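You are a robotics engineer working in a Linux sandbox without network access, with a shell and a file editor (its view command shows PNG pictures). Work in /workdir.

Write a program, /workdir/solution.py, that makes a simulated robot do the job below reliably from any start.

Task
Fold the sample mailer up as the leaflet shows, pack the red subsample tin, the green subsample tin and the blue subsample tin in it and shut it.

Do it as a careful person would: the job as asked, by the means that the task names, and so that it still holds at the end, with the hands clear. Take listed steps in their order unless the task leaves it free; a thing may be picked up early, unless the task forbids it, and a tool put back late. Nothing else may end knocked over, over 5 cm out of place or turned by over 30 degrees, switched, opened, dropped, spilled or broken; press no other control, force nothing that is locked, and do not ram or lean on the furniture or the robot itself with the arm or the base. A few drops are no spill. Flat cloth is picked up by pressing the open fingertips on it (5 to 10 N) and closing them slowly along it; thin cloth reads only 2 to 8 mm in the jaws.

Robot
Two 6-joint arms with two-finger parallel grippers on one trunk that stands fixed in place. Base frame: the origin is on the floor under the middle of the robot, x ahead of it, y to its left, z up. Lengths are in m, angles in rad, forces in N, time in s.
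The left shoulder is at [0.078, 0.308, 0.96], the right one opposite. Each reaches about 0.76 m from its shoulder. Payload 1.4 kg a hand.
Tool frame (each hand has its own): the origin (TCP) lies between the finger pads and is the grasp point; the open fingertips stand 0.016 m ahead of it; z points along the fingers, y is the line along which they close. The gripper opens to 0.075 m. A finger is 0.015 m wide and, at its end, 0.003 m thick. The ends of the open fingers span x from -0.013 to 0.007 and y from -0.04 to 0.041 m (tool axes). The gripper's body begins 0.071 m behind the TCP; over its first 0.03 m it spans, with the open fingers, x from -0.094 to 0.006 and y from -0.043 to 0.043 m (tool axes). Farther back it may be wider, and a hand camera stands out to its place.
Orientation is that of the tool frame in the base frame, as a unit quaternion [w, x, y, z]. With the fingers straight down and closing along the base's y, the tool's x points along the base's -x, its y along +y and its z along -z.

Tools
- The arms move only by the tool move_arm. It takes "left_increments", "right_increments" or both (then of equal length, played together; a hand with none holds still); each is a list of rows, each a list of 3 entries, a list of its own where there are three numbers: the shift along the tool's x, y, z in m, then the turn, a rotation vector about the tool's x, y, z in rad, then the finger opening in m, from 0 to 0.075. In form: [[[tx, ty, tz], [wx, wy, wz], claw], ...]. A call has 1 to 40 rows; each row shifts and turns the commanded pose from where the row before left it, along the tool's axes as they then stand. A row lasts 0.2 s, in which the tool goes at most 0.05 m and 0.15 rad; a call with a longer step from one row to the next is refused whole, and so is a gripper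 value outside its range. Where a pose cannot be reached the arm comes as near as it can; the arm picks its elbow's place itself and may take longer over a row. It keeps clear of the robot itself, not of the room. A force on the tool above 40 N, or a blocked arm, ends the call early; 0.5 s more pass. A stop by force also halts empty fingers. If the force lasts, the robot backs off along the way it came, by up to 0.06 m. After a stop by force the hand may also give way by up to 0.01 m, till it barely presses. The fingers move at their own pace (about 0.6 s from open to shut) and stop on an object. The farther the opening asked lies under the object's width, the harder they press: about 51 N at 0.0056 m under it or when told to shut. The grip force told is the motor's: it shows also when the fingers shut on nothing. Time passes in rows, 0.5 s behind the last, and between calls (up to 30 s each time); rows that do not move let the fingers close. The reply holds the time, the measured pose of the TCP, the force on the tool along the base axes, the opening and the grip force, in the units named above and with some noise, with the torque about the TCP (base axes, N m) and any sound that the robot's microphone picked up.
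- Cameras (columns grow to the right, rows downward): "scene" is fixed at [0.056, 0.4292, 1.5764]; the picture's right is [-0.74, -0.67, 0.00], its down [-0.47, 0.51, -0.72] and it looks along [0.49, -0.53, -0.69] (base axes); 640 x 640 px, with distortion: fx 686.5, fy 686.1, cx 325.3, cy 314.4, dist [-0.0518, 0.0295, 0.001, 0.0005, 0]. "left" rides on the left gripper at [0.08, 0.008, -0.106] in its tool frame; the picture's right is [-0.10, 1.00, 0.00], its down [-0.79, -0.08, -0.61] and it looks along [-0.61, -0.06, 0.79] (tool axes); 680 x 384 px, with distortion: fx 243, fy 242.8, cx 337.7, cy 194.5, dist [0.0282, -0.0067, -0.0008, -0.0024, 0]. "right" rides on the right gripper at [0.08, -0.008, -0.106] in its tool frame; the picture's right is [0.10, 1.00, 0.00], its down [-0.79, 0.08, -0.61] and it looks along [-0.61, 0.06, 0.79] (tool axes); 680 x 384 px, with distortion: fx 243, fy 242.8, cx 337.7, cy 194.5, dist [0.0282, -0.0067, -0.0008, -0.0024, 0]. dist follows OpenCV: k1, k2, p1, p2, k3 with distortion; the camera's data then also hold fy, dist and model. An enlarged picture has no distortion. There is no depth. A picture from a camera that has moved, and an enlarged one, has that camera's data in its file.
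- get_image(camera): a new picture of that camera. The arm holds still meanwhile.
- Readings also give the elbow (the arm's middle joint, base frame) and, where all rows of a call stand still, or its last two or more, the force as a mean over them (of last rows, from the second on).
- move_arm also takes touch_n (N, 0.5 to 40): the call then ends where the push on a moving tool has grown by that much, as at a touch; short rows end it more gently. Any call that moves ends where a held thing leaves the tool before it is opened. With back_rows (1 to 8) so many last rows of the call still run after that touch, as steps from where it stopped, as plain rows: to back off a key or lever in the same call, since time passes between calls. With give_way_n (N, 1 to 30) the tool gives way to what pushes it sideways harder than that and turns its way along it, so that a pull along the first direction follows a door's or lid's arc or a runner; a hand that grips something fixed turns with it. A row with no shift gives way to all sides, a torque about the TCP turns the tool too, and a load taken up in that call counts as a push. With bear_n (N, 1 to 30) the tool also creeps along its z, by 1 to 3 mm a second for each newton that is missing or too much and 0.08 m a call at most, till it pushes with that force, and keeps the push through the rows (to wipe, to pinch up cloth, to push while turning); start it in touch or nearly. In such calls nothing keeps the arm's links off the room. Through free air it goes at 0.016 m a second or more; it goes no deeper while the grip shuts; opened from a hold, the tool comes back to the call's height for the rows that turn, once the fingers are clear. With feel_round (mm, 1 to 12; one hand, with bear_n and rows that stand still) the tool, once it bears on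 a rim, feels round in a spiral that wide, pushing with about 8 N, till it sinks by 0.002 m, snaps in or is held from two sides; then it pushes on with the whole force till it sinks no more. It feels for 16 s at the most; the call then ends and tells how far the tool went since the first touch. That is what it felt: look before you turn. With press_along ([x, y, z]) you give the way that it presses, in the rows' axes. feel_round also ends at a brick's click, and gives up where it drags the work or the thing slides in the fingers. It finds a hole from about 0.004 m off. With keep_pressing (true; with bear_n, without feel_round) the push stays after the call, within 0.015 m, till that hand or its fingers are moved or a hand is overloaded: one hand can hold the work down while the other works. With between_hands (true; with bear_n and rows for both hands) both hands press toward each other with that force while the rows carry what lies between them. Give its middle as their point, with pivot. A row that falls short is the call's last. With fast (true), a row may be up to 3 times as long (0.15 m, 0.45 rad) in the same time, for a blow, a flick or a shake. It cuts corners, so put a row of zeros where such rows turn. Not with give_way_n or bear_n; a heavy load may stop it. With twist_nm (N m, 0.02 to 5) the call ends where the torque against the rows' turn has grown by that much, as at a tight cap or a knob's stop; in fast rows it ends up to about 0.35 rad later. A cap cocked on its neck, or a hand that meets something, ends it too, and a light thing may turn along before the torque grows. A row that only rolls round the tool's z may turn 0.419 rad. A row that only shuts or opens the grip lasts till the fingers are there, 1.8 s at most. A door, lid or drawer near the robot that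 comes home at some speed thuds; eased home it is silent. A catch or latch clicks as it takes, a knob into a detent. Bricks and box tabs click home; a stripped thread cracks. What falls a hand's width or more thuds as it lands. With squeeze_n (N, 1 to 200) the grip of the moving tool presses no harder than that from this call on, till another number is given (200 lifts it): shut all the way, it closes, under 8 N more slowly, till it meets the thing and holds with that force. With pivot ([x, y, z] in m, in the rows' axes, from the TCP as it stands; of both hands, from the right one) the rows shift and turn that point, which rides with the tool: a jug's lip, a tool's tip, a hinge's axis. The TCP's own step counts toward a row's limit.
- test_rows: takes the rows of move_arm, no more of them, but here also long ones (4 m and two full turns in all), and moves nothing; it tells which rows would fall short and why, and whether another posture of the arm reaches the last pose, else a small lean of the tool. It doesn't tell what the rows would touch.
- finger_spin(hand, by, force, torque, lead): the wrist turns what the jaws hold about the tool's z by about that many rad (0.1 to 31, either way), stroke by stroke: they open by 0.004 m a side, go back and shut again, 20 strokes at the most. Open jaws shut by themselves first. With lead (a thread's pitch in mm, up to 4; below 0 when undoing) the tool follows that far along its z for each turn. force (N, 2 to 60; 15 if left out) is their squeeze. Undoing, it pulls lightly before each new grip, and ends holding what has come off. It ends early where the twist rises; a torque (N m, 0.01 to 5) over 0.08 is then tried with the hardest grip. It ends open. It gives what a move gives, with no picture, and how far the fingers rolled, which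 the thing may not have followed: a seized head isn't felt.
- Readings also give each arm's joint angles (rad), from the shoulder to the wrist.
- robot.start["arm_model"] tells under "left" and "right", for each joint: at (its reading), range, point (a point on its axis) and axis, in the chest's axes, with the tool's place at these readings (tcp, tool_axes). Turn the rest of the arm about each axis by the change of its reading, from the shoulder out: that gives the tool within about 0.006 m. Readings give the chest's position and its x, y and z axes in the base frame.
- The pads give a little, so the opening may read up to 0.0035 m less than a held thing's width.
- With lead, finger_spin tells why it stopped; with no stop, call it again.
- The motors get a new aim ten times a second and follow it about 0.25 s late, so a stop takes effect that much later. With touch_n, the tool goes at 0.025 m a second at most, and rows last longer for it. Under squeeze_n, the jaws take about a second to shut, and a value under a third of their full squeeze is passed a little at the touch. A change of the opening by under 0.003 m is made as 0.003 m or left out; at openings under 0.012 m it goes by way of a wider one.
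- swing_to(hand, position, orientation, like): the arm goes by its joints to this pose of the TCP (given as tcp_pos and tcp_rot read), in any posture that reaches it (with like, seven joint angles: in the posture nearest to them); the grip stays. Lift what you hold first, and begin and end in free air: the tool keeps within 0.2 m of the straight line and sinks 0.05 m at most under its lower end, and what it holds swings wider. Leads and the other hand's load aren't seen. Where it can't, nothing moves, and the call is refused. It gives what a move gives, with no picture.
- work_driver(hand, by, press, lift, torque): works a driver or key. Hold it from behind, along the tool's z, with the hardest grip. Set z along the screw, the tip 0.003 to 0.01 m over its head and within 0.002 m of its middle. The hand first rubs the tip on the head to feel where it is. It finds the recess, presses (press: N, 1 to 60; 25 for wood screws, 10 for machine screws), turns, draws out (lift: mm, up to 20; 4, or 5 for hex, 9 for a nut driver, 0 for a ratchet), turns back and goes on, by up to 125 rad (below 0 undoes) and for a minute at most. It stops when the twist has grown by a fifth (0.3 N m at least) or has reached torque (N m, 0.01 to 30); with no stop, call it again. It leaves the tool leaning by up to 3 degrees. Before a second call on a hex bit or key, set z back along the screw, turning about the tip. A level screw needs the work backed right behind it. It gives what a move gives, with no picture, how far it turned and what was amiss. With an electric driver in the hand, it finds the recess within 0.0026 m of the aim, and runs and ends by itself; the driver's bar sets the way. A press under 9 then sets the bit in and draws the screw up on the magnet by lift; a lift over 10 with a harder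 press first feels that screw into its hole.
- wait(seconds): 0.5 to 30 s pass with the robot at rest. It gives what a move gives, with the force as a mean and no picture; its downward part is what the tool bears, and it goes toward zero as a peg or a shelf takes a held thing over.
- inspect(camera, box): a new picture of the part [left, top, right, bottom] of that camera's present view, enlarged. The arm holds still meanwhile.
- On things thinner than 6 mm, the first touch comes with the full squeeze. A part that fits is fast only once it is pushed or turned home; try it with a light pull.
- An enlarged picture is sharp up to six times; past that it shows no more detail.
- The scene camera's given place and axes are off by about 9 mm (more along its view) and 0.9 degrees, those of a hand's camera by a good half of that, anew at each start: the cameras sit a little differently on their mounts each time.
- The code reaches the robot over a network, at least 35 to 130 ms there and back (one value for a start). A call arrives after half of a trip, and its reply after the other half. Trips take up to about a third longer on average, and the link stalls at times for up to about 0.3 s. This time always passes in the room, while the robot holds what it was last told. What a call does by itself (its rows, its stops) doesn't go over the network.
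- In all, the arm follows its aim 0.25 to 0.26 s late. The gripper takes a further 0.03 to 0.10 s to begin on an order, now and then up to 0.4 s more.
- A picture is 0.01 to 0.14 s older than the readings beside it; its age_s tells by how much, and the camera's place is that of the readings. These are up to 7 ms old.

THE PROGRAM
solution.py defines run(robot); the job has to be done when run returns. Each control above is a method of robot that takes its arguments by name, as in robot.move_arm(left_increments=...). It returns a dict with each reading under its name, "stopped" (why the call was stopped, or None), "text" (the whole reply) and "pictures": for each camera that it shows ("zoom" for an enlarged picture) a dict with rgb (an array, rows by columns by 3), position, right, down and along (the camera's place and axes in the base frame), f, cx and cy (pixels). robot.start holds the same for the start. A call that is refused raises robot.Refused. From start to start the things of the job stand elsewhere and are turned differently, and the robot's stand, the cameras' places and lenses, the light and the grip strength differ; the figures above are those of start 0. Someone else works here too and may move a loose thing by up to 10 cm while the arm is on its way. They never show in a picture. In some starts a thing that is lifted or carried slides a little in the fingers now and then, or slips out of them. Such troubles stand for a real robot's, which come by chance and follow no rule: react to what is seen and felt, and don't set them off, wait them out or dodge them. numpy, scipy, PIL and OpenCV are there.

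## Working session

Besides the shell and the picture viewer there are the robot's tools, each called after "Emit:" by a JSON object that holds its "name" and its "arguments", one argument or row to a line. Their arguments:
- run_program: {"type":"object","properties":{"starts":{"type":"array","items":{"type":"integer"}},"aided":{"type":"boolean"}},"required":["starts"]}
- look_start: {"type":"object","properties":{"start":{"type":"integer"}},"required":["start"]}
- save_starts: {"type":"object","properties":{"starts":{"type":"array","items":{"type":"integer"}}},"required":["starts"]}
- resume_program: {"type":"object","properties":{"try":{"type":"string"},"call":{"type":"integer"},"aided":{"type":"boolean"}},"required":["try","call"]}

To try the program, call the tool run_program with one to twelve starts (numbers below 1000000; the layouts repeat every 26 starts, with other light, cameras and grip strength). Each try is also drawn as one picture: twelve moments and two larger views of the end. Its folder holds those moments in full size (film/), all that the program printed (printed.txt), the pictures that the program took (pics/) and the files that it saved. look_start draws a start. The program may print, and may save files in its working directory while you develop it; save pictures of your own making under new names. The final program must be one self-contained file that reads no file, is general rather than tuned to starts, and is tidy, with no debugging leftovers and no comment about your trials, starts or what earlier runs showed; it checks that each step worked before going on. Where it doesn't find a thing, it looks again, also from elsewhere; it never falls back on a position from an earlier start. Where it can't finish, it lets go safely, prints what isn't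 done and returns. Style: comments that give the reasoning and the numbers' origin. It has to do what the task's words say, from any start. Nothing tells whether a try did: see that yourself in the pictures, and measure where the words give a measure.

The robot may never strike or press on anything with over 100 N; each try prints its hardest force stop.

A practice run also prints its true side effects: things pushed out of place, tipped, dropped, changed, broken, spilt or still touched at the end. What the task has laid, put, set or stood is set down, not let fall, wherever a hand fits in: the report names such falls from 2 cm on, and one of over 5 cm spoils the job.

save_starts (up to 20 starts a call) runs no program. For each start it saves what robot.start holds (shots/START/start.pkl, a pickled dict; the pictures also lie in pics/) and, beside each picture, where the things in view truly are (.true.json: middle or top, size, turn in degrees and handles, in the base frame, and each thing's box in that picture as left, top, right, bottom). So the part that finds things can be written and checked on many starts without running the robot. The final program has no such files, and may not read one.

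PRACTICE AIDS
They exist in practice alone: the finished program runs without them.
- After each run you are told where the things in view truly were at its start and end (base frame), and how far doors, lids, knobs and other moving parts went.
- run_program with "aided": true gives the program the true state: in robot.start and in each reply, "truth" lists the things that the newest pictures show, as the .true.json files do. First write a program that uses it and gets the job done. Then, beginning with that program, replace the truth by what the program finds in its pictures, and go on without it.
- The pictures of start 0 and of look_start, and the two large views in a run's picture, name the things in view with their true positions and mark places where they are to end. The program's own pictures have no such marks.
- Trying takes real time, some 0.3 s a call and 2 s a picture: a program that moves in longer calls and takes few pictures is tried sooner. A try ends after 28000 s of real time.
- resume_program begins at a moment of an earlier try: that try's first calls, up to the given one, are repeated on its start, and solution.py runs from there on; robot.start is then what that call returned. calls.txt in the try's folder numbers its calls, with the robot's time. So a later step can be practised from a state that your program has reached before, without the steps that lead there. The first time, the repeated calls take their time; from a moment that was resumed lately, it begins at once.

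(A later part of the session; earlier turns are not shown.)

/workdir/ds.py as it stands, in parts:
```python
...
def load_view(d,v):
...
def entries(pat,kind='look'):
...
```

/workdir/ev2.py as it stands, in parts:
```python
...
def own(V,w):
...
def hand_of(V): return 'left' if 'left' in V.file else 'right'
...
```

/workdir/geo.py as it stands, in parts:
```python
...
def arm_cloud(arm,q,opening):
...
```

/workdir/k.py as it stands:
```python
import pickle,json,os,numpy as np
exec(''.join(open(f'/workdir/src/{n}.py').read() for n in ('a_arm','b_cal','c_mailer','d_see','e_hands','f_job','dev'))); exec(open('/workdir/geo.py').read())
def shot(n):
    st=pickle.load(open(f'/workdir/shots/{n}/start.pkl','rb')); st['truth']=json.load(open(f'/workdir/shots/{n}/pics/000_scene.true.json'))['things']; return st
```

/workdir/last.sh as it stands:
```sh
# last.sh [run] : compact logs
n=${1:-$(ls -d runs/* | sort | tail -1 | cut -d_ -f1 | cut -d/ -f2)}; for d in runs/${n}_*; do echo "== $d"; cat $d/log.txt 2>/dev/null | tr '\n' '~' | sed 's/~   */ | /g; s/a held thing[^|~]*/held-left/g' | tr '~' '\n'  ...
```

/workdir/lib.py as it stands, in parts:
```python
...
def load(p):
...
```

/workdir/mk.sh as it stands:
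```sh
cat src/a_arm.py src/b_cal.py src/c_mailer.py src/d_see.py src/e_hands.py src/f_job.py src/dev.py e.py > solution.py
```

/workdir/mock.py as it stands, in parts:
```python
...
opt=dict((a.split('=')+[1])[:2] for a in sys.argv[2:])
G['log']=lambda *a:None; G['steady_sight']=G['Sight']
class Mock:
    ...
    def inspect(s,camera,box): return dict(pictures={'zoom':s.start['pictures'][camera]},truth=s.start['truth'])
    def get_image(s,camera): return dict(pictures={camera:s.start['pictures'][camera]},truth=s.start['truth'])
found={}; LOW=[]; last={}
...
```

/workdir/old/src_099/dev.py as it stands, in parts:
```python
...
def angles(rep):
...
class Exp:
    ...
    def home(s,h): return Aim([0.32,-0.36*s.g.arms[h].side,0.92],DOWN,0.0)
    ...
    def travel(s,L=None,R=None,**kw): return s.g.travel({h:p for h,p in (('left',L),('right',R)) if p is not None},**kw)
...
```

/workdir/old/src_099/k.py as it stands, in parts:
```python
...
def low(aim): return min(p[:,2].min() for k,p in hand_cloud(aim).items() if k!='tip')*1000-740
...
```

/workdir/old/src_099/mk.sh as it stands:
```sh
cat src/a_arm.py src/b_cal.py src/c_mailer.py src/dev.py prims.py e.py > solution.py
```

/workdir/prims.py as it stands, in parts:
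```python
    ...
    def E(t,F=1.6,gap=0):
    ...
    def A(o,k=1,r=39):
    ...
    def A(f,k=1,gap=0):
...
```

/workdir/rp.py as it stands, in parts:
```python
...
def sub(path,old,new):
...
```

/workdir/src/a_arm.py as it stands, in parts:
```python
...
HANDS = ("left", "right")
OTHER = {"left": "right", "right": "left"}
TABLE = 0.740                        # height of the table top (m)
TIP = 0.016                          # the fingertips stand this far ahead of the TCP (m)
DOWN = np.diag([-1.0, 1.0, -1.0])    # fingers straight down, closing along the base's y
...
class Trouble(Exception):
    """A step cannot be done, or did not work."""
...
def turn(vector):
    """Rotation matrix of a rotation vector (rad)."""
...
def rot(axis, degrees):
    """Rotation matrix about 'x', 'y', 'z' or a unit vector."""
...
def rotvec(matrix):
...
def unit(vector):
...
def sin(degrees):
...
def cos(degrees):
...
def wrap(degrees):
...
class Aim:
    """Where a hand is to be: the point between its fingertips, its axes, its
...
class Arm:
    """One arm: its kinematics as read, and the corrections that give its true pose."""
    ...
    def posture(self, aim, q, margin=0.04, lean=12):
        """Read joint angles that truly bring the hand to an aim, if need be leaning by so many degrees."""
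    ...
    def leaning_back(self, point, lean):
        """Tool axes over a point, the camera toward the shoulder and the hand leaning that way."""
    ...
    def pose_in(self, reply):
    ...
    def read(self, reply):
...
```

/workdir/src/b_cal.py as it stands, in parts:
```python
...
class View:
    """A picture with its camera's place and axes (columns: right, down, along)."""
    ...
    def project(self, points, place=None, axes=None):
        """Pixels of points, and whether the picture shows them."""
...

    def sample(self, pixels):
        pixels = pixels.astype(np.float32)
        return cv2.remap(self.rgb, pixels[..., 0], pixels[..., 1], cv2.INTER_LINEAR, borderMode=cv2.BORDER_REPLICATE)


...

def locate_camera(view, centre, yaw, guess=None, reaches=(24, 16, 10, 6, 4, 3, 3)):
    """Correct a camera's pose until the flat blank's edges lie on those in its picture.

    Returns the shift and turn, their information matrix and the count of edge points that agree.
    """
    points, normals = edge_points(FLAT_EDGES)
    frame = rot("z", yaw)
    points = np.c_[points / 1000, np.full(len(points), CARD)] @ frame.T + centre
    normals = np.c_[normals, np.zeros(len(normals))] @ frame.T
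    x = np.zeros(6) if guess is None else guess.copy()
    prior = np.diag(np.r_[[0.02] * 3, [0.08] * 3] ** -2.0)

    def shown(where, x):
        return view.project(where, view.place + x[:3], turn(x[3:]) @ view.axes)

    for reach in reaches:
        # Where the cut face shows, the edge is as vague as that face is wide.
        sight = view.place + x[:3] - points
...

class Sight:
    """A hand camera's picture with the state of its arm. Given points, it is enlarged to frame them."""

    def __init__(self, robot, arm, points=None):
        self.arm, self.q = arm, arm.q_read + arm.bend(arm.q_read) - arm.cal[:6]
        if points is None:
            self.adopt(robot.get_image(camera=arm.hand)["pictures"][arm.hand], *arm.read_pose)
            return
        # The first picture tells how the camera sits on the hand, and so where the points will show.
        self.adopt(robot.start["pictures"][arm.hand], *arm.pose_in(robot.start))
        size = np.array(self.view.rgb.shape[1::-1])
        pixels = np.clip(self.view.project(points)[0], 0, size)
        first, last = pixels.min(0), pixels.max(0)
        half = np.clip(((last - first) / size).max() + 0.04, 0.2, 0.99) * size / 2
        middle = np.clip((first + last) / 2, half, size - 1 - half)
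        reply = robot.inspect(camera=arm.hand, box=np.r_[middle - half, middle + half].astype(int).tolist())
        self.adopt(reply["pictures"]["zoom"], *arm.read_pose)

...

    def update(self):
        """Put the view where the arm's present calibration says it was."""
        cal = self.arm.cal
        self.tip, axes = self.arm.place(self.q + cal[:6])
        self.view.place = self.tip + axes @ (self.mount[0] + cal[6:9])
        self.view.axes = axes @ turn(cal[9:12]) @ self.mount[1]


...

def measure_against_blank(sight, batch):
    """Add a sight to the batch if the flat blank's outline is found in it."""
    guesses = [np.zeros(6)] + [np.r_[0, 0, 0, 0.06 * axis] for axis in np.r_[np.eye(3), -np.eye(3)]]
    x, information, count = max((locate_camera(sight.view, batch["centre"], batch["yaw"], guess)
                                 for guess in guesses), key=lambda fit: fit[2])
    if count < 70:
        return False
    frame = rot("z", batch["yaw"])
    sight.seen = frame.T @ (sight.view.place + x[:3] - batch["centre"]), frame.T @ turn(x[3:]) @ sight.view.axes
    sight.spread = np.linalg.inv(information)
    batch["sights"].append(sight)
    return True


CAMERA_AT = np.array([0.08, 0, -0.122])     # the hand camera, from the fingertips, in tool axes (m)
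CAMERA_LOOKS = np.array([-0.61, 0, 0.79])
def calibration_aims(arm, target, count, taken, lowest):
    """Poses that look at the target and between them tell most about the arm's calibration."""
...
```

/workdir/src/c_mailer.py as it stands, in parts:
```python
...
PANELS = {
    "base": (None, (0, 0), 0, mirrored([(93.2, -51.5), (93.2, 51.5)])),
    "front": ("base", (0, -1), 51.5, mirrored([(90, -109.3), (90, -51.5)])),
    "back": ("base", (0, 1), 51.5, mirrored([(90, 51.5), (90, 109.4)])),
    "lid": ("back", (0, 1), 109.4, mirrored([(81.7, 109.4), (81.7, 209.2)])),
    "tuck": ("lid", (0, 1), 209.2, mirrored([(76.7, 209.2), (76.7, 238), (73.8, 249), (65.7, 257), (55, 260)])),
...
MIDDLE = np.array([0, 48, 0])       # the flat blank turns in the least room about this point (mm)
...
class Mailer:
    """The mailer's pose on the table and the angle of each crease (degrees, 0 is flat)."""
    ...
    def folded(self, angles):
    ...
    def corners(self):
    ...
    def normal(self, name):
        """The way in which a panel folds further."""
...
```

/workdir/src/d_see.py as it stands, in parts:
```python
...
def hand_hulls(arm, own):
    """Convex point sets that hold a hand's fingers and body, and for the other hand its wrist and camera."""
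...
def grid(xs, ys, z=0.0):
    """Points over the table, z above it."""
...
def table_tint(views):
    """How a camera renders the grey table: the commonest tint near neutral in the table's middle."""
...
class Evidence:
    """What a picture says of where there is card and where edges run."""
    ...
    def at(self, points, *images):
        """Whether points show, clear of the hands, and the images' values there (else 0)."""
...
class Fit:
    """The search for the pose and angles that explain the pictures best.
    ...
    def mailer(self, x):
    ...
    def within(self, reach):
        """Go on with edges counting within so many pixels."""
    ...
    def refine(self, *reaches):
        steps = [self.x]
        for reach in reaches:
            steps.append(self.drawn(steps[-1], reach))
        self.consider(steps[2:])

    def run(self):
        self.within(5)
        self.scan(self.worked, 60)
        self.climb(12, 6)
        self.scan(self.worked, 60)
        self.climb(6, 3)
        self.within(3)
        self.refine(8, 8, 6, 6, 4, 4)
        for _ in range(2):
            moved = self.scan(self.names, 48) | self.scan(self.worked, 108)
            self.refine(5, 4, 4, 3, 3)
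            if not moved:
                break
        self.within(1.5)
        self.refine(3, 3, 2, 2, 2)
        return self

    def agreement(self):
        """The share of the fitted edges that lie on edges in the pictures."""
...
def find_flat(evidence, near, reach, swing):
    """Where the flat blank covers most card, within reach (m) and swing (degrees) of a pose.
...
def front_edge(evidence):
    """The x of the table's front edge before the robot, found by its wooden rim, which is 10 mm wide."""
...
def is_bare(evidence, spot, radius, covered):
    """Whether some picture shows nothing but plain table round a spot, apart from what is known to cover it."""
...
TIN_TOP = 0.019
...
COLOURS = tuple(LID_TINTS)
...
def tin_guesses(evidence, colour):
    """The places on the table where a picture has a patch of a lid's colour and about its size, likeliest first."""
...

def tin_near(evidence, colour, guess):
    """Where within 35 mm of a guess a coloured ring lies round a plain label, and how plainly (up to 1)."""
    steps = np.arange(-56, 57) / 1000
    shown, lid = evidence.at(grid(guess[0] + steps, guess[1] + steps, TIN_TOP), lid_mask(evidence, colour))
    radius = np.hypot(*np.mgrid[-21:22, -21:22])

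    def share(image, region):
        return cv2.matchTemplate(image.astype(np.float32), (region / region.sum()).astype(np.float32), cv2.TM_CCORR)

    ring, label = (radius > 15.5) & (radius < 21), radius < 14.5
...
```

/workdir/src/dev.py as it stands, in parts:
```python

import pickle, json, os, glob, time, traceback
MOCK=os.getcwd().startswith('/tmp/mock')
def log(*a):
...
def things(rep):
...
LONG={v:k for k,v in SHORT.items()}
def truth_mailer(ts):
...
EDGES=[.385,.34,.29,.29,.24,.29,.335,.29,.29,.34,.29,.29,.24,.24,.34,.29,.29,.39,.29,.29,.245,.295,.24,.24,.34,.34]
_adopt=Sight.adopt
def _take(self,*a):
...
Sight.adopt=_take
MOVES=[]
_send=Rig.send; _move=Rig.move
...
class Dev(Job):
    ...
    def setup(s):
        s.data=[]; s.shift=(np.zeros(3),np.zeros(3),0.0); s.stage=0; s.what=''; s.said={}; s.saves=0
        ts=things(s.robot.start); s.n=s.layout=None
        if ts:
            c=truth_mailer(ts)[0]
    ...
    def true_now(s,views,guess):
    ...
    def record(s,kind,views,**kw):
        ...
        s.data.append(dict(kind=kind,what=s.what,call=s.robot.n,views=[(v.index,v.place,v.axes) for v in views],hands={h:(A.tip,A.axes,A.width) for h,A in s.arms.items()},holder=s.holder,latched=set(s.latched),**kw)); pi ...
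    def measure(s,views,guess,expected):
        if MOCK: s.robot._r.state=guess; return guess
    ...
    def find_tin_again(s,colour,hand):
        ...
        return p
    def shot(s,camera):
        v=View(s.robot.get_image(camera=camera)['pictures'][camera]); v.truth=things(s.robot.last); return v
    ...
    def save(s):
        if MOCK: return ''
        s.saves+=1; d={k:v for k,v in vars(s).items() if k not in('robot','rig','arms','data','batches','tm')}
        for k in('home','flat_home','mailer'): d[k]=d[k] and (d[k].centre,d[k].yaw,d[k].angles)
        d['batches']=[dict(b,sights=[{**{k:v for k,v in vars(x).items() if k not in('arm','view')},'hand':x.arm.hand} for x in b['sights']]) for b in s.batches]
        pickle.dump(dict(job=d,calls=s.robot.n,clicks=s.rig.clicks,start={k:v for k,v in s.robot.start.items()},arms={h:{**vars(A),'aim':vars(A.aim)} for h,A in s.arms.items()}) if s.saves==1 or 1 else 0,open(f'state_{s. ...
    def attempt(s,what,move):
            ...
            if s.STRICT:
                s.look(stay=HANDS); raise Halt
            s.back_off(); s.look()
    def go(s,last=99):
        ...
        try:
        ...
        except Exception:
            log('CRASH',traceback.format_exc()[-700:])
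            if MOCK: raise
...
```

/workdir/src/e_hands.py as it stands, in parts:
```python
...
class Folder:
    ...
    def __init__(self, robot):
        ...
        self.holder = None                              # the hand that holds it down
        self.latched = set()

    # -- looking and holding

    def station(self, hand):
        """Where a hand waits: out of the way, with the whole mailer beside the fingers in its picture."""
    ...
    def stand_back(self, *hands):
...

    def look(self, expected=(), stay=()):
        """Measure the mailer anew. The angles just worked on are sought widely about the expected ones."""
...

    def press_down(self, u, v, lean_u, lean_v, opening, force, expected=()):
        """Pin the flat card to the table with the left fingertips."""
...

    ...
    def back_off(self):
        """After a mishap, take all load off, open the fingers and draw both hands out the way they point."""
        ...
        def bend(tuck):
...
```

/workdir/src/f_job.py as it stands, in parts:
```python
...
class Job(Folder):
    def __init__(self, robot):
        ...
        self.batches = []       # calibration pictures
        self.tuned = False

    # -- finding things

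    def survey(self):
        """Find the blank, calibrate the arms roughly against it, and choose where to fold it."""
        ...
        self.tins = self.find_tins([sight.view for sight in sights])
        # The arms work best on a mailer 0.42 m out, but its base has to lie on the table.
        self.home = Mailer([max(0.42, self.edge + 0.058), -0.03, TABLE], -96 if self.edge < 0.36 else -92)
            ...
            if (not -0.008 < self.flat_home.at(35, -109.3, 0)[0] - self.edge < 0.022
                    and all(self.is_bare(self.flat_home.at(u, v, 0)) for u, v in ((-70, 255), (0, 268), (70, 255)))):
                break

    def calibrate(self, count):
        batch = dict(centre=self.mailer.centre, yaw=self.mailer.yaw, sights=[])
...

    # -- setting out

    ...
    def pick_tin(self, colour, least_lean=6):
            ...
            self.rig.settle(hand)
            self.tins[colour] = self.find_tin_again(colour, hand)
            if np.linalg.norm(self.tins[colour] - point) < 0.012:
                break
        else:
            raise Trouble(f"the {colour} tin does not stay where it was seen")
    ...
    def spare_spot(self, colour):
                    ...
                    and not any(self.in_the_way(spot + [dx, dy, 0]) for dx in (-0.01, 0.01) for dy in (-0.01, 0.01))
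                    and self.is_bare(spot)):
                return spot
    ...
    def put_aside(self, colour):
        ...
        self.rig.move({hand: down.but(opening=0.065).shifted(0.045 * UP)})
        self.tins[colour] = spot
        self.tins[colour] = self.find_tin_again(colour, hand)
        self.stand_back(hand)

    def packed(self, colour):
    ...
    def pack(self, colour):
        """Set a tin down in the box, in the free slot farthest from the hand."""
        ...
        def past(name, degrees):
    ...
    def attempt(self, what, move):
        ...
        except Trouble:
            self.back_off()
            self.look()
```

```bash
cd /workdir && cat > /tmp/p.py <<'EOF'
exec(open('/workdir/rp.py').read())
def between(f,a,b,new):
    s=open(f).read(); i=s.index(a); j=s.index(b,i); open(f,'w').write(s[:i]+new+s[j:])
f='src/b_cal.py'
between(f,'class Sight:','    def update(self):','''class Sight:
    """A hand camera's picture with the state of its arm."""

    def __init__(self, arm, picture, read_pose):
        self.arm, self.q = arm, arm.q_read + arm.bend(arm.q_read) - arm.cal[:6]
        self.view, (tcp, axes) = View(picture), read_pose
        self.mount = axes.T @ (self.view.place - tcp) - [0, 0, TIP], axes.T @ self.view.axes
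        self.update()

''')
sub(f,'''    def sample(self, pixels):''','''    def box_round(self, points):
        """The part of the picture, of its own shape and at least a fifth as wide, that frames these points."""
        size = np.array(self.rgb.shape[1::-1])
        pixels = np.clip(self.project(points.reshape(-1, 3))[0], 0, size)
        first, last = pixels.min(0), pixels.max(0)
        half = np.clip(((last - first) / size).max() + 0.04, 0.2, 0.99) * size / 2
        middle = np.clip((first + last) / 2, half, size - 1 - half)
        return np.r_[middle - half, middle + half].astype(int).tolist()

    def sample(self, pixels):''')
between(f,'def measure_against_blank','CAMERA_AT =','''def measure_against_blank(sight, blank, rough):
    """Measure where a camera is against the flat blank, which it seems to see at the rough pose.

    Returns where the blank lies if the camera is as reckoned, or None if its outline is not found.
    """
    view, spin = sight.view, rot("z", blank.yaw - rough.yaw)
    guess = np.r_[blank.centre + spin @ (view.place - rough.centre) - view.place, rotvec(spin)]
    # What seems a shift of the blank is as likely a tilt of the camera.
    ray = rough.at(*MIDDLE) - view.place
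    guesses = guess, np.r_[0, 0, 0, np.cross(unit(ray), unit(blank.at(*MIDDLE) - view.place))], np.zeros(6)
    x, information, count = max((locate_camera(view, blank.centre, blank.yaw, guess) for guess in guesses),
                                key=lambda fit: fit[2])
    if count < 70:
        return None
    sight.seen = blank.axes.T @ (view.place + x[:3] - blank.centre), blank.axes.T @ turn(x[3:]) @ view.axes
    sight.spread = np.linalg.inv(information)
    return view.place - view.axes @ sight.seen[1].T @ sight.seen[0]


''')
sub(f,'def locate_camera(view, centre, yaw, guess=None, reaches=(24, 16, 10, 6, 4, 3, 3)):','def locate_camera(view, centre, yaw, guess):')
sub(f,'x = np.zeros(6) if guess is None else guess.copy()','x = guess.copy()')
sub(f,'for reach in reaches:','for reach in (24, 16, 10, 6, 4, 3, 3):')
f='src/d_see.py'
sub(f,'''def tin_near(''','''def round_tin(point):
    return grid(point[0] + np.array([-0.05, 0.05]), point[1] + np.array([-0.05, 0.05]), TIN_TOP)


def tin_near(''')
f='src/e_hands.py'
sub(f,'''        self.latched = set()

''','''        self.latched = set()
        self.grey = {hand: table_tint([View(robot.start["pictures"][hand])]) for hand in HANDS}

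''')
between(f,'    def look(self','    def press_down','''    def see(self, hand, points=None):
        """Take a hand camera's picture. Given points, it is enlarged to frame them."""
        arm, start = self.arms[hand], self.robot.start
        if points is None:
            picture = self.robot.get_image(camera=hand)["pictures"][hand]
        else:       # the first picture tells how the camera sits on the hand, and so where the points will show
            box = Sight(arm, start["pictures"][hand], arm.pose_in(start)).view.box_round(points)
            picture = self.robot.inspect(camera=hand, box=box)["pictures"]["zoom"]
        sight = Sight(arm, picture, arm.read_pose)
        hulls = [hull for each in self.arms.values() for hull in hand_hulls(each, each is arm)]
        sight.evidence = Evidence(sight.view, self.grey[hand], hulls)
        return sight

    def look(self, expected=(), stay=()):
        """Measure the mailer anew. The angles just worked on are sought widely about the expected ones."""
        self.stand_back(*(hand for hand in HANDS if hand != self.holder and hand not in stay))
        fit = self.measure(self.mailer.folded(dict(expected)), dict(expected))
        self.mailer = fit.mailer(fit.x)
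        return self.mailer

    def measure(self, guess, expected):
        """Fit the mailer to both cameras' pictures. A right fit has over 78 percent of its edges on
        edges in the pictures, a wrong one under 62; then the mailer is sought up to 0.15 m around."""
        fixed = [f"{hand} {part}" for hand in self.latched for part in ("outer", "top", "inner", "front ear", "back ear")]
        around = [(0, 0, 0), (0, 0, 25), (0, 0, -25)] + [(80 * cos(way), 80 * sin(way), 0) for way in range(0, 360, 60)]
        for starts in (around[:1], around):
            starts, fits = [Mailer(guess.at(u, v, 0), guess.yaw + yaw, guess.angles) for u, v, yaw in starts], []
            evidence = [self.see(hand, np.array([start.corners() for start in starts])).evidence for hand in HANDS]
            for start in starts:
                fits.append(Fit(evidence, start, expected if len(starts) == 1 else PANELS, fixed).run())
                if fits[-1].agreement() > 0.74:
                    return fits[-1]
        best = max(fits, key=lambda fit: fit.top)
        if best.agreement() < 0.6:
            raise Trouble("the mailer is not seen")
        return best

''')
f='src/f_job.py'
between(f,'    def survey(self):','        # The arms work best','''    def outlook(self, lean):
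        """Take both hands high over their sides of the table, the cameras leaning forward."""
        self.rig.travel({hand: Aim([0.36 + lean / 500, -0.3 * arm.side, TABLE + 0.2], rot("y", -lean) @ DOWN, 0.075)
                         for hand, arm in self.arms.items()}, hold=1)

    def viewpoints(self):
        """Go through the places from which the hands see the table, one at each turn."""
        for go in (lambda: self.stand_back(*HANDS), lambda: self.outlook(0), lambda: self.outlook(25)):
            go()
            yield

    def survey(self):
        """Find the blank, calibrate the arms roughly against it, and choose where to fold it."""
        sights = [self.see(hand) for hand in HANDS]
        for _ in self.viewpoints():
            sights += [self.see(hand) for hand in HANDS]
            self.mailer = find_flat([sight.evidence for sight in sights], self.home, 0.3, 180)
            if self.mailer:
                break
        else:
            raise Trouble("the flat mailer is not seen")
        self.calibrate(4)
        for sight in sights:
            sight.update()
        self.overview = [sight.evidence for sight in sights + self.batches[-1]["sights"]], self.mailer
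        self.find_tins()
        self.tins_at_first = list(self.tins.values())
        self.edge = front_edge(self.overview[0])
''')
sub(f,'all(self.is_bare(self.flat_home.at(u, v, 0)) for u, v in ((-70, 255), (0, 268), (70, 255)))','all(self.bare(self.flat_home.at(u, v, 0), 0.018) for u, v in ((-62, 250), (0, 254), (62, 250)))')
between(f,'    def calibrate(self, count):','    # -- setting out','''    def bare(self, spot, radius):
        """Whether the table is free here of all but the blank and the tins."""
        evidence, blank = self.overview

        def covered(points):
            flat = blank.flat("base", points)
            return np.any([within(outline, flat, -9) for *_, outline in PANELS.values()]
                          + [np.linalg.norm(points - tin, axis=-1) < 0.045 for tin in self.tins_at_first], 0)

        return is_bare(evidence, spot, radius, covered)

    def calibrate(self, count):
        """Calibrate both arms from pictures of the flat blank, so many for each hand."""
        blank, batch = self.mailer, dict(centre=self.mailer.centre, yaw=self.mailer.yaw, sights=[])

        def take(hand):
            sight = self.see(hand)
            seen = measure_against_blank(sight, blank, find_flat([sight.evidence], blank, 0.1, 15) or blank)
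            batch["sights"] += [sight] * (seen is not None)
            return seen

        def from_stations():
            self.rig.travel({hand: self.station(hand) for hand in HANDS}, hold=4)     # a picture is older than its readings
            return [take(hand) for hand in HANDS]

        before = from_stations()
        for hand, arm in self.arms.items():
            taken = [sight.q for past in self.batches for sight in past["sights"] if sight.arm is arm]
            self.rig.travel({OTHER[hand]: Aim([0.32, 0.36 * arm.side, 0.92], DOWN, 0.0)})
            for aim in calibration_aims(arm, blank.at(*MIDDLE), count, taken, 0.06):
                self.rig.travel({hand: aim}, hold=4)
                take(hand)
        moved = [np.linalg.norm(a - b) for a, b in zip(before, from_stations()) if a is not None and b is not None]
        if min(moved, default=1) > 0.005 or any(sum(sight.arm is arm for sight in batch["sights"]) < count
                                                for arm in self.arms.values()):
            raise Trouble("the blank did not lie still to be measured")
        self.batches.append(batch)
        calibrate(self.arms, self.batches)
        for batch in self.batches:      # a sound picture misses by 2 of its spreads at most
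            batch["sights"] = [sight for sight in batch["sights"] if sight.miss < 5]
        calibrate(self.arms, self.batches)
        self.mailer = Mailer(batch["centre"], batch["yaw"])
        self.grey = {hand: table_tint([sight.view for sight in batch["sights"] if sight.arm.hand == hand]) for hand in HANDS}

    def tune(self):
        self.calibrate(6)
        self.tuned = True
        self.find_tins()

    def tin_at(self, colour, hand, guess):
        """Where a tin stands, if an enlarged picture shows it near the guess. A true ring scores 0.8 and more."""
        point, plain = tin_near(self.see(hand, round_tin(guess)).evidence, colour, guess)
        return point if plain > 0.62 else None

    def find_tins(self, colours=COLOURS):
        """Try every patch of a tin's colour, those seen from nearest first."""
        missing = list(colours)
        for _ in self.viewpoints():
            sights = [self.see(hand) for hand in HANDS]
            for colour in list(missing):
                guesses = [(sight, guess) for sight in sights for guess in tin_guesses(sight.evidence, colour)[:3]]
                for sight, guess in sorted(guesses, key=lambda pair: np.linalg.norm(pair[0].view.place - pair[1])):
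                    point = self.tin_at(colour, sight.arm.hand, guess)
                    if point is not None:
                        self.tins[colour] = point
                        missing.remove(colour)
                        break
            if not missing:
                return
        raise Trouble(f"the {missing[0]} tin is not seen")

''')
sub(f,'''            self.tins[colour] = self.find_tin_again(colour, hand)
            if np.linalg.norm(self.tins[colour] - point) < 0.012:
                break
''','''            seen = self.tin_at(colour, hand, point)
            if seen is None:
                self.find_tins([colour])
                continue
            self.tins[colour] = seen
            if np.linalg.norm(seen - point) < 0.012:
                break
''')
sub(f,'''        self.tins[colour] = spot
        self.tins[colour] = self.find_tin_again(colour, hand)
        self.stand_back(hand)
''','''        self.tins[colour] = spot
        self.find_tins([colour])
''')
sub(f,'''        self.tins[colour] = self.find_tin_again(colour, hand)

''','''        self.find_tins([colour])

''')
sub(f,'self.is_bare(spot)','self.bare(spot, 0.045)')
sub(f,'''        self.tuned = False
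''','''        self.tuned = False
        self.overview = None    # the first pictures of the table, and how the blank lay in them
        self.tins_at_first = []
''')
sub(f,'''            self.back_off()
            self.look()''','''            self.recover()

    def recover(self):
        self.back_off()
        if self.edge is not None:
            self.look()''')
f='src/dev.py'
between(f,'_adopt=Sight.adopt','MOVES=[]','')
between(f,'    def measure(s,views','    def shot(s,camera)','''    def see(s,hand,points=None):
        x=super().see(hand,points); x.view.index=s.robot.pics-1; x.view.truth=things(s.robot.last); x.evidence.hand=hand; return x
    def measure(s,guess,expected):
        if MOCK:
            s.robot.pics+=2
            class F: x=0; mailer=lambda x:guess
            return F
        t=time.time(); n=s.robot.n; fit=super().measure(guess,expected); m=fit.mailer(fit.x); views=[x.view for x in fit.evidence]; pack=lambda m:(m.centre,m.yaw,m.angles); ag=fit.agreement(); bad=''
        if s.aided:
            T,ang,tm=s.true_now(views,m); s.record('look',views,guess=pack(guess),expected=expected,truth=pack(T),seen=list(ang),posed=tm is not None,tilt=tm and tm[2])
            p=T.flat('base',m.centre); bad=' '.join(f'{LONG[k]}!{v:.0f}' for k,v in ang.items() if abs(v-m.angles[k])>7 and k in fit.names)+(f' !{p[0]:.0f},{p[1]:.0f}' if np.abs(p[:2]).max()>4.5 else '')+(f" t{tm[2]}" if tm and tm[2] and tm[2]>2 else '')
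        else: s.record('look',views,guess=pack(guess),expected=expected,truth=pack(m),seen=[],posed=False,tilt=0)
        h=s.flat_home if s.stage<4 and s.flat_home else s.home; d=h.flat('base',m.centre); ch={k:v for k,v in m.angles.items() if abs(v-s.said.get(k,0))>4.5 or k in expected}; s.said.update(ch)
        log(f"   {s.robot.n} M{d[0]:.0f},{d[1]:.0f},{wrap(m.yaw-h.yaw):.0f}",' '.join(f'{LONG[k]}={v:.0f}' for k,v in ch.items()),bad,f'ag{ag:.2f}'*(ag<.8),'WIDE'*(s.robot.n>n+2))
        return fit
    def survey(s):
        if not MOCK:
            super().survey(); log(f'   edge {s.edge:.3f} near {1000*(s.home.centre-s.flat_home.centre)[0]:.0f} blank',np.round(s.mailer.centre[:2],2),round(s.mailer.yaw)); return
        T=Mailer(*truth_mailer(things(s.robot.start))[:2]); G=globals(); G['find_flat']=lambda *a:T; G['front_edge']=lambda e:EDGES[s.layout]; super().survey()
    def calibrate(s,count):
        if MOCK:
            for hand,arm in s.arms.items():
                s.rig.travel({OTHER[hand]: Aim([0.32, 0.36 * arm.side, 0.92], DOWN, 0.0)})
                aims=calibration_aims(arm,s.mailer.at(*MIDDLE),count,[],0.06) if s.robot._r.full else []
                if s.robot._r.full and len(aims)<count: print('few aims',hand,len(aims))
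                for aim in aims: s.rig.travel({hand:aim})
            s.batches.append(dict(sights=[])); s.stand_back(*HANDS); return
        super().calibrate(count); b=s.batches[-1]; txt=''
        if s.aided:
            tm=truth_mailer([t for x in b['sights'] for t in x.view.truth]); s.shift=(tm[0],b['centre'],wrap(b['yaw']-tm[1])); txt=f"{np.round((b['centre']-tm[0])[:2]*1000)} {s.shift[2]:.1f}"
        log('   cal',txt,len(b['sights']),'/',2*count+4,'miss',f"{max(x.miss for x in b['sights']):.1f}")
        s.record('cal',[x.view for x in b['sights']],truth=(b['centre'],b['yaw']))
    def bare(s,spot,radius):
        return spot[0]+radius<{13:.645,20:.665,4:.685,12:.68,22:.67,23:.68}.get(s.layout,1) if MOCK else super().bare(spot,radius)
    def find_tins(s,colours=COLOURS):
        if MOCK: s.stand_back(*HANDS); s.tins={**s.true_tins,**s.tins}; return
        n=s.robot.n; old=dict(s.tins); super().find_tins(colours)
        log(f'   tins({s.robot.n-n})',*[c[0]+(str(np.round((s.tins[c]-old[c])[:2]*1000).astype(int)) if c in old else str(np.round(s.tins[c][:2],2))) for c in colours])
    def tin_at(s,colour,hand,guess):
        if MOCK: return guess
        p=super().tin_at(colour,hand,guess)
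        if p is None: log('   no',colour,s.robot.n)
        return p
''')
sub(f,"ts=things(s.robot.start); s.n=s.layout=None","ts=things(s.robot.start); s.n=s.layout=None; s.aided=bool(ts)")
sub(f,"s.look(stay=HANDS); raise Halt\n            s.back_off(); s.look()","s.edge and s.look(stay=HANDS); raise Halt\n            s.recover()")
sub(f,"('robot','rig','arms','data','batches','tm')","('robot','rig','arms','data','batches','tm','overview')")
sub(f,"if k not in('arm','view')}","if k not in('arm','view','evidence')}")
sub(f,"        d['batches']=","""        if s.overview and not os.path.exists('overview.pkl'): pickle.dump(([(x.view.picture,x.view.place,x.view.axes,x.free,x.hand) for x in s.overview[0]],(s.overview[1].centre,s.overview[1].yaw)),open('overview.pkl','wb'))
        d['batches']=""")
sub(f,"    return s\n","    return s\n") if 0 else None
s=open(f).read().rstrip()
assert s.endswith('return s')
s=s[:-len('return s')]+'''s.aided=bool(things(robot.start)); s.grey=d['job'].get('grey',s.grey)
    for f in glob.glob(f'/workdir/runs/{run}*/overview.pkl')[:1]: s.overview=load_overview(f,s.grey)
    return s
def load_overview(f,grey):
    xs,b=pickle.load(open(f,'rb')); E=[]
    for pic,place,axes,free,hand in xs:
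        V=View(pic); V.place,V.axes=place,axes; E.append(Evidence(V,grey[hand],[])); E[-1].free=free; E[-1].hand=hand
    return E,Mailer(*b)
'''
open(f,'w').write(s)
sub('mock.py',"; G['steady_sight']=G['Sight']","")
EOF
python3 /tmp/p.py && sh mk.sh && python3 mock.py 15,3 && cat e.py
```

```text
15 ok calls 392 time 868 rows 2793 pics 94
3 ok calls 397 time 881 rows 2839 pics 96
    crack_back>press_down/travel:l lean 2
    crack_back>crack_back/press_down:l lean 1
def run(robot): j=begin(robot); j.STRICT=True; j.go()
```

```bash
cd /workdir && cat > /tmp/t.py <<'EOF'
import sys; sys.argv=['','none']
exec(open('/workdir/ev2.py').read())
r=np.random.default_rng(0); out=[]
for run in ('106_start13','114_start14','105_start16'):
    d,e=next(entries(run,'cal')); Vs=[load_view(d,v) for v in e['views']]; G={h:table_tint([V for V in Vs if hand_of(V)==h]) for h in HANDS}
    E=[Evidence(V,G[hand_of(V)],own(V,0)) for V in Vs]; B=Mailer(*e['truth'])
    class J(Job):
        def __init__(s): s.overview=E,B; s.tins_at_first=list(next(entries(run,'tins'))[1]['truth'].values())
    j=J(); xs,ys=np.arange(.2,.85,.02),np.arange(-.65,.55,.02); t=time.time()
    M=np.array([[j.bare(np.array([x,y,TABLE]),.018)+2*j.bare(np.array([x,y,TABLE]),.045) for y in ys] for x in xs])
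    P=grid(np.arange(.19,.85,.0025)[:len(xs)*8],np.arange(-.66,.55,.0025)[:len(ys)*8]); acc=np.zeros(P.shape); n=np.zeros(P.shape[:2])+1e-6
    for x in E:
        s=x.at(P)[0]; w=s/np.linalg.norm(P-x.view.place,axis=2)**6; acc+=x.view.sample(x.view.project(P)[0])*w[...,None]; n+=w
    im=(acc/n[...,None]).astype(np.uint8)
    for i,k in zip(*np.nonzero(M)): cv2.circle(im,(int(k*8+4),int(i*8+4)),1,(0,255,0) if M[i,k]>=2 else (255,0,0),-1)
    out.append(im[::-1,::-1]); res=[]
    for x in E:
        V=x.view; p0,a0=V.place.copy(),V.axes.copy(); V.place=p0+r.normal(0,.012,3); V.axes=turn(r.normal(0,.045,3))@a0
        class S: view=V
        B2=Mailer(B.at(*r.normal(0,15,2),0),B.yaw+r.normal(0,3)); got=measure_against_blank(S,B2,find_flat([x],B2,.1,15) or B2)
        res.append('-' if got is None else '%.0f'%(1000*np.linalg.norm(B.axes@S.seen[0]+B.centre-p0)))
    print(run,res)
Image.fromarray(np.hstack(out)).save('v/m.png')
EOF
python3 /tmp/t.py && echo ok
```

```text
106_start13 ['1', '0', '1', '0', '1', '1', '1', '1']
114_start14 ['1', '2', '4', '1', '1', '1', '1', '2']
105_start16 ['0', '2', '0', '0', '0', '0', '1', '0']
ok
```

View /workdir/v/m.png

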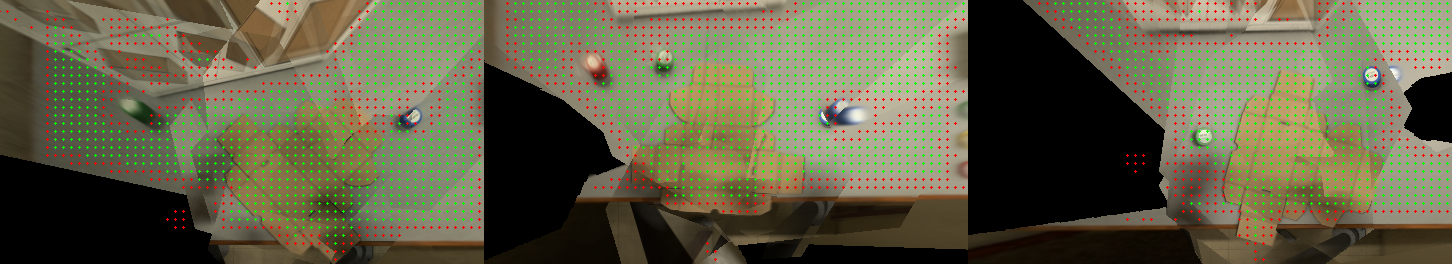

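```bash
cd /workdir && echo 'def run(robot): begin(robot).go()' > e.py && sh mk.sh
```

```text
(no output)
```

Emit:
{"name": "run_program", "arguments": {
  "starts": [14,3],
  "aided": true
}}

```text
start 14: the program ran to its end; ended at 79 s after 51 calls; force stops 0; side effects: none; picture: runs/115_start14/film.png
truly, at the start (base frame, m): sample mailer middle [0.415, -0.036, 0.741], turned -94.0 degrees; subsample tin middle [0.647, 0.247, 0.749], turned -32.0 degrees; sample mailer inside top [0.419, -0.037, 0.743], turned -94.0 degrees; subsample tin middle [0.669, 0.095, 0.749], turned 157.0 degrees; subsample tin middle [0.541, -0.316, 0.749], turned -140.0 degrees; sample mailer right front ear middle [0.329, -0.143, 0.741], turned to -0.0 degrees (shut 90.0, open 0.0); sample mailer right wall top middle [0.405, -0.191, 0.741], turned to -0.0 degrees (shut 90.0, open 0.0); sample mailer right outer wall middle [0.407, -0.158, 0.741], turned to -0.0 degrees (shut 90.0, open 0.0); sample mailer right inner wall middle [0.402, -0.222, 0.741], turned to -0.0 degrees (shut 90.0, open 0.0); sample mailer right back ear middle [0.486, -0.154, 0.741], turned to 0.0 degrees (shut 90.0, open 0.0); sample mailer front wall middle [0.335, -0.031, 0.741], turned to -0.0 degrees (shut 90.0, open 0.0); sample mailer back wall middle [0.496, -0.042, 0.741], turned to -0.0 degrees (shut 90.0, open 0.0); sample mailer right lid wing middle [0.568, -0.15, 0.741], turned to 0.0 degrees (shut 90.0, open 0.0); sample mailer left front ear middle [0.344, 0.081, 0.741], turned to -0.0 degrees (shut 90.0, open 0.0); sample mailer lid middle [0.574, -0.047, 0.741], turned to -0.0 degrees (shut 90.0, open 0.0); sample mailer left outer wall middle [0.423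, 0.086, 0.741], turned to -0.0 degrees (shut 90.0, open 0.0)
truly, at the end (base frame, m): sample mailer middle [0.415, -0.036, 0.741], turned -94.0 degrees; subsample tin middle [0.647, 0.247, 0.749], turned -32.0 degrees; sample mailer inside top [0.419, -0.037, 0.743], turned -94.0 degrees; subsample tin middle [0.746, 0.143, 0.749], turned 160.0 degrees; subsample tin middle [0.541, -0.316, 0.749], turned -140.0 degrees; sample mailer right inner wall middle [0.402, -0.222, 0.741], turned to -0.0 degrees (shut 90.0, open 0.0); sample mailer right wall top middle [0.405, -0.191, 0.741], turned to -0.0 degrees (shut 90.0, open 0.0); sample mailer left inner wall middle [0.428, 0.15, 0.741], turned to -0.0 degrees (shut 90.0, open 0.0); sample mailer left wall top middle [0.426, 0.118, 0.741], turned to -0.0 degrees (shut 90.0, open 0.0); sample mailer right outer wall middle [0.407, -0.158, 0.741], turned to -0.0 degrees (shut 90.0, open 0.0); sample mailer right front ear middle [0.329, -0.143, 0.741], turned to -0.0 degrees (shut 90.0, open 0.0); sample mailer left front ear middle [0.344, 0.081, 0.741], turned to -0.0 degrees (shut 90.0, open 0.0); sample mailer left outer wall middle [0.423, 0.086, 0.741], turned to -0.0 degrees (shut 90.0, open 0.0); sample mailer right back ear middle [0.486, -0.154, 0.741], turned to 0.0 degrees (shut 90.0, open 0.0); sample mailer left back ear middle [0.502, 0.071, 0.741], turned to 0.0 degrees (shut 90.0, open 0.0); sample mailer front wall middle [0.335, -0.031, 0.741], turned to -0.0 degrees (shut 90.0, open 0.0)
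truly, parts that move: sample mailer right front ear turns from 90 (shut) to 0 (open) degrees: -0 at the start, -0 to -0 on the way, -0 at the end; sample mailer right wall top turns from 90 (shut) to 0 (open) degrees: -0 at the start, -0 to -0 on the way, -0 at the end; sample mailer right outer wall turns from 90 (shut) to 0 (open) degrees: -0 at the start, -0 to -0 on the way, -0 at the end; sample mailer right inner wall turns from 90 (shut) to 0 (open) degrees: -0 at the start, -0 to -0 on the way, -0 at the end; sample mailer right back ear turns from 90 (shut) to 0 (open) degrees: 0 at the start, 0 to 0 on the way, 0 at the end; sample mailer front wall turns from 90 (shut) to 0 (open) degrees: -0 at the start, -0 to -0 on the way, -0 at the end; sample mailer back wall turns from 90 (shut) to 0 (open) degrees: -0 at the start, -0 to -0 on the way, -0 at the end; sample mailer right lid wing turns from 90 (shut) to 0 (open) degrees: 0 at the start, 0 to 0 on the way, 0 at the end

start 3: the program ran to its end; ended at 94 s after 62 calls; force stops 0; side effects: none; picture: runs/115_start3/film.png
truly, at the start (base frame, m): sample mailer middle [0.466, -0.072, 0.741], turned -98.0 degrees; subsample tin middle [0.501, 0.233, 0.749], turned 121.0 degrees; sample mailer inside top [0.47, -0.072, 0.743], turned -98.0 degrees; subsample tin middle [0.524, 0.308, 0.749], turned -115.0 degrees; subsample tin middle [0.641, -0.327, 0.749], turned -10.0 degrees; sample mailer left front ear middle [0.403, 0.051, 0.741], turned to -0.0 degrees (shut 90.0, open 0.0); sample mailer left inner wall middle [0.492, 0.113, 0.741], turned to -0.0 degrees (shut 90.0, open 0.0); sample mailer left wall top middle [0.487, 0.082, 0.741], turned to -0.0 degrees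 (shut 90.0, open 0.0); sample mailer left outer wall middle [0.483, 0.05, 0.741], turned to -0.0 degrees (shut 90.0, open 0.0); sample mailer front wall middle [0.387, -0.061, 0.741], turned to 0.0 degrees (shut 90.0, open 0.0); sample mailer left back ear middle [0.56, 0.029, 0.741], turned to 0.0 degrees (shut 90.0, open 0.0); sample mailer right inner wall middle [0.441, -0.256, 0.741], turned to -0.0 degrees (shut 90.0, open 0.0); sample mailer right front ear middle [0.373, -0.172, 0.741], turned to -0.0 degrees (shut 90.0, open 0.0); sample mailer right wall top middle [0.445, -0.225, 0.741], turned to -0.0 degrees (shut 90.0, open 0.0); sample mailer back wall middle [0.546, -0.082, 0.741], turned to -0.0 degrees (shut 90.0, open 0.0); sample mailer right outer wall middle [0.45, -0.193, 0.741], turned to -0.0 degrees (shut 90.0, open 0.0)
truly, at the end (base frame, m): sample mailer middle [0.43, -0.027, 0.742], turned -96.0 degrees; subsample tin middle [0.591, 0.242, 0.749], turned 125.0 degrees; sample mailer inside top [0.434, -0.028, 0.743], turned -96.0 degrees; subsample tin middle [0.524, 0.308, 0.749], turned -115.0 degrees; subsample tin middle [0.641, -0.327, 0.749], turned -10.0 degrees; sample mailer right inner wall middle [0.411, -0.213, 0.741], turned to 0.2 degrees (shut 90.0, open 0.0); sample mailer right wall top middle [0.414, -0.181, 0.742], turned to -0.2 degrees (shut 90.0, open 0.0); sample mailer left inner wall middle [0.449, 0.158, 0.742], turned to 0.1 degrees (shut 90.0, open 0.0); sample mailer left front ear middle [0.363, 0.093, 0.742], turned to 0.0 degrees (shut 90.0, open 0.0); sample mailer left wall top middle [0.446, 0.127, 0.742], turned to -0.1 degrees (shut 90.0, open 0.0); sample mailer right outer wall middle [0.417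, -0.149, 0.742], turned to 0.0 degrees (shut 90.0, open 0.0); sample mailer right front ear middle [0.34, -0.131, 0.742], turned to 0.0 degrees (shut 90.0, open 0.0); sample mailer left outer wall middle [0.443, 0.095, 0.742], turned to 0.0 degrees (shut 90.0, open 0.0); sample mailer right back ear middle [0.497, -0.147, 0.742], turned to 0.0 degrees (shut 90.0, open 0.0); sample mailer left back ear middle [0.52, 0.076, 0.742], turned to 0.0 degrees (shut 90.0, open 0.0); sample mailer front wall middle [0.35, -0.019, 0.742], turned to 0.0 degrees (shut 90.0, open 0.0)
truly, parts that move: sample mailer left front ear turns from 90 (shut) to 0 (open) degrees: -0 at the start, -0 to -0 on the way, 0 at the end; sample mailer left inner wall turns from 90 (shut) to 0 (open) degrees: -0 at the start, -0 to 0.1 on the way, 0.1 at the end; sample mailer left wall top turns from 90 (shut) to 0 (open) degrees: -0 at the start, -0.1 to -0 on the way, -0.1 at the end; sample mailer left outer wall turns from 90 (shut) to 0 (open) degrees: -0 at the start, -0 to -0 on the way, 0 at the end; sample mailer front wall turns from 90 (shut) to 0 (open) degrees: 0 at the start, 0 to 0 on the way, 0 at the end; sample mailer left back ear turns from 90 (shut) to 0 (open) degrees: 0 at the start, 0 to 0 on the way, 0 at the end; sample mailer right inner wall turns from 90 (shut) to 0 (open) degrees: -0 at the start, -0 to 0.2 on the way, 0.2 at the end; sample mailer right front ear turns from 90 (shut) to 0 (open) degrees: -0 at the start, -0 to -0 on the way, 0 at the end
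```

```bash
cd /workdir && sh last.sh
```

```text
== runs/115_start14
0 find the mailer and the tins | cal [5. 1.] 0.4 11 / 12 miss 1.8 | no red 33 | no red 34 | no red 35 | tins(9) r[0.66 0.25] g[0.68 0.1 ] b[ 0.55 -0.31] | edge 0.342 near 0 blank [ 0.42 -0.04] -94
38 put the green tin aside | no green 43 | tins(4) g[77 49] | TROUBLE 47 the green tin stands out of reach put_aside/pick_tin
CRASH "solution.py", line 2244, in attempt | s.recover() | 








^^ | File "solution.py", line 2096, in recover | self.look() | 








^^ | File "solution.py", line 1184, in look | fit = self.measure(self.mailer.folded(dict(expected)), dict(expected)) | File "solution.py", line 2184, in measure | log(f"   {s.robot.n} M{d[0]:.0f},{d[1]:.0f},{wrap(m.yaw-h.yaw):.0f}",' '.join(f'{LONG[k]}={v:.0f}' for k,v in ch.items()),bad,f'ag{ag:.2f}'*(ag<.8),'WIDE'*(s.robot.n>n












^^






TypeError: can't multiply sequence by non-int of type 'numpy.bool'

calls 51 pics 32 time 75 real 62
== runs/115_start3
0 find the mailer and the tins | cal [ 1. -1.] -0.1 12 / 12 miss 0.8 | no red 33 | no green 35 | tins(8) r[0.5  0.23] g[0.53 0.31] b[ 0.64 -0.33] | edge 0.288 near -10 blank [ 0.47 -0.07] -98
37 put the red tin aside | tins(4) r[7 1]
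55 slide the blank within reach
CRASH  | self.slide(self.way_home()[0]) | 









^^^^^^^^^^^^^^^^^^^^ | File "solution.py", line 1324, in slide | self.look() | 








^^ | File "solution.py", line 1184, in look | fit = self.measure(self.mailer.folded(dict(expected)), dict(expected)) | File "solution.py", line 2184, in measure | log(f"   {s.robot.n} M{d[0]:.0f},{d[1]:.0f},{wrap(m.yaw-h.yaw):.0f}",' '.join(f'{LONG[k]}={v:.0f}' for k,v in ch.items()),bad,f'ag{ag:.2f}'*(ag<.8),'WIDE'*(s.robot.n>n












^^






TypeError: can't multiply sequence by non-int of type 'numpy.bool'

calls 62 pics 29 time 94 real 53
```

```bash
cd /workdir && sed -i "s/f'ag{ag:.2f}'\*(ag<.8)/f'ag{ag:.2f}'*int(ag<.8)/" src/dev.py && sed -i "s/log('CRASH',traceback.format_exc()\[-700:\])/log('CRASH',repr(sys.exc_info()[1])[:200],[(f.name,f.lineno) for f in traceback.extract_tb(sys.exc_info()[2])[-3:]])/; s/^import pickle, json, os, glob, time, traceback/import pickle, json, os, glob, time, traceback, sys/" src/dev.py && sh mk.sh && cat geo.py && cat > /tmp/t.py <<'EOF'
exec(open('/workdir/k.py').read())
st=shot(14); A=Arm(st,'left'); print(A.low.round(2),A.high.round(2),A.foot, A.points[1])
def reach(lean,spin,z=.009,margin=.04):
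    q=A.q; last=None
    for r in np.arange(.55,.85,.004):
        p=np.r_[A.foot[:2]+r*unit(np.array([1,-.25])),TABLE+z]; ax=A.leaning_back(p,lean)@rot('z',spin)
        try: q=A.posture(Aim(p,ax,0.07),q,margin,.5); last=r,q
        except OutOfReach:
            if last: break
    if not last: return '-'
    C=arm_cloud(A,last[1],0.06); return f"{last[0]:.3f}/z{1000*(min(v[:,2].min() for k,v in C.items() if 'fing' not in k)-TABLE):.0f}"
for lean in (26,38,46,52,60,70): print(lean,[reach(lean,s) for s in (0,30,90,115)])
for n in range(26):
    st=shot(n); F=[Arm(st,h).foot for h in HANDS]; r=[min(np.linalg.norm((np.array(t['centre'])-f)[:2]) for f in F) for t in st['truth'] if 'tin' in t['name']]
    print(n,round(max(r),2),len(r),end=' | ')
EOF
python3 /tmp/t.py
```

```text
# hand / link point clouds for offline clearance checks
_HC={}
def hand_parts(opening):
    k=round(opening*500)
    if k not in _HC:
        w=k; P={}
        def box(x0,x1,y0,y1,b0,b1,d=7):
            g=np.array(np.meshgrid(*[np.linspace(a,b,max(2,int(abs(b-a)/d)+1)) for a,b in ((x0,x1),(y0,y1),(b0,b1))])).reshape(3,-1).T
            return g[np.isin(g[:,0],(x0,x1))|np.isin(g[:,1],(y0,y1))|np.isin(g[:,2],(b0,b1))]
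        def fin(bs): return np.unique(np.concatenate([box(np.interp(b,(0,40,60),(-6,-40,-94)),6,s*w,s*(w+np.interp(b,(0,20,40,55),(2.5,7,12.5,22))),b,b,6) for b in bs for s in (1,-1)]),axis=0)
        P['tip']=fin(range(0,28,4)); P['fing']=fin(range(30,56,5))
        P['body']=np.r_[box(-94,6,-43,43,60,100,10),box(-94,6,-w-27,w+27,55,70,10)]
        P['cam']=np.r_[box(-10,80,-12,12,132,140,12),box(72,104,-20,20,118,150,10)]
        _HC[k]={n:p*[1,1,-1]/1000 for n,p in P.items()}
    return _HC[k]
def cyl(a,b,r,n=12):
    d=unit(b-a); e=unit(np.cross(d,[0.3,0.5,0.8])); f=np.cross(d,e); t=np.linspace(0,6.283,n,endpoint=False)
    ring=r*(np.outer(np.cos(t),e)+np.outer(np.sin(t),f))
    return np.concatenate([a+k*(b-a)+ring for k in np.linspace(0,1,2+int(np.linalg.norm(b-a)/0.018))])
def arm_cloud(arm,q,opening):
    tcp,ax,J,P=arm.chain(q); A=J[3:].T.copy(); c=P[4]+A[4]*((P[5]-P[4])@A[4]); A[4]=unit(c-P[4]); tip=tcp+TIP*ax[:,2]
    o={k:tip+p@ax.T for k,p in hand_parts(opening).items()}
    o['link']=np.concatenate([cyl(c+0.036*A[4],c-0.076*A[4],0.032),cyl(P[3]-0.036*A[3],P[3]+0.036*A[3],0.032),cyl(c,c+ax[:,2]*0.09,0.031),cyl(P[3],P[3]+0.6*(P[2]-P[3]),0.035)])
    return o
_OUT={n:(np.array(PANELS[n][3],float),unit(np.roll(np.array(PANELS[n][3],float),-1,0)-np.array(PANELS[n][3],float))) for n in PANELS}
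def pdist(m,name,p):
    f=m.flat(name,p); cs,al=_OUT[name]; keep=abs(f[:,2])<25
    if not keep.any(): return 25
    f=f[keep]; off=f[:,None,:2]-cs
    d=np.maximum(0,-(al[:,0]*off[...,1]-al[:,1]*off[...,0]).min(1)); return np.hypot(d,np.maximum(0,abs(f[:,2])-1.4)).min()
[-2.58 -1.54  0.03 -1.54  0.03 -2.06] [3.02 2.06 3.05 1.54 3.11 2.06] [0.06016  0.299688 0.9191  ] [0.0771621 0.3101846 0.96     ]
26 ['0.606/z16', '0.610/z9', '0.642/z5', '0.662/z6']
38 ['0.658/z17', '0.662/z7', '0.690/z1', '0.702/z2']
46 ['0.686/z18', '0.690/z6', '0.714/z-1', '0.726/z-7']
52 ['0.706/z9', '0.710/z6', '0.730/z-2', '0.738/z-17']
60 ['0.730/z-12', '0.734/z-9', '0.746/z-4', '0.754/z-30']
70 ['0.750/z-37', '0.750/z-34', '0.754/z-12', '0.758/z-45']
0 0.54 3 | 1 0.66 3 | 2 0.57 3 | 3 0.58 3 | 4 0.44 3 | 5 0.62 3 | 6 0.63 3 | 7 0.63 3 | 8 0.5 3 | 9 0.6 3 | 10 0.64 3 | 11 0.53 3 | 12 0.52 3 | 13 0.51 3 | 14 0.64 3 | 15 0.57 3 | 16 0.62 3 | 17 0.73 3 | 18 0.4 3 | 19 0.59 3 | 20 0.49 3 | 21 0.6 3 | 22 0.5 3 | 23 0.44 3 | 24 0.61 3 | 25 0.55 3 | 
```

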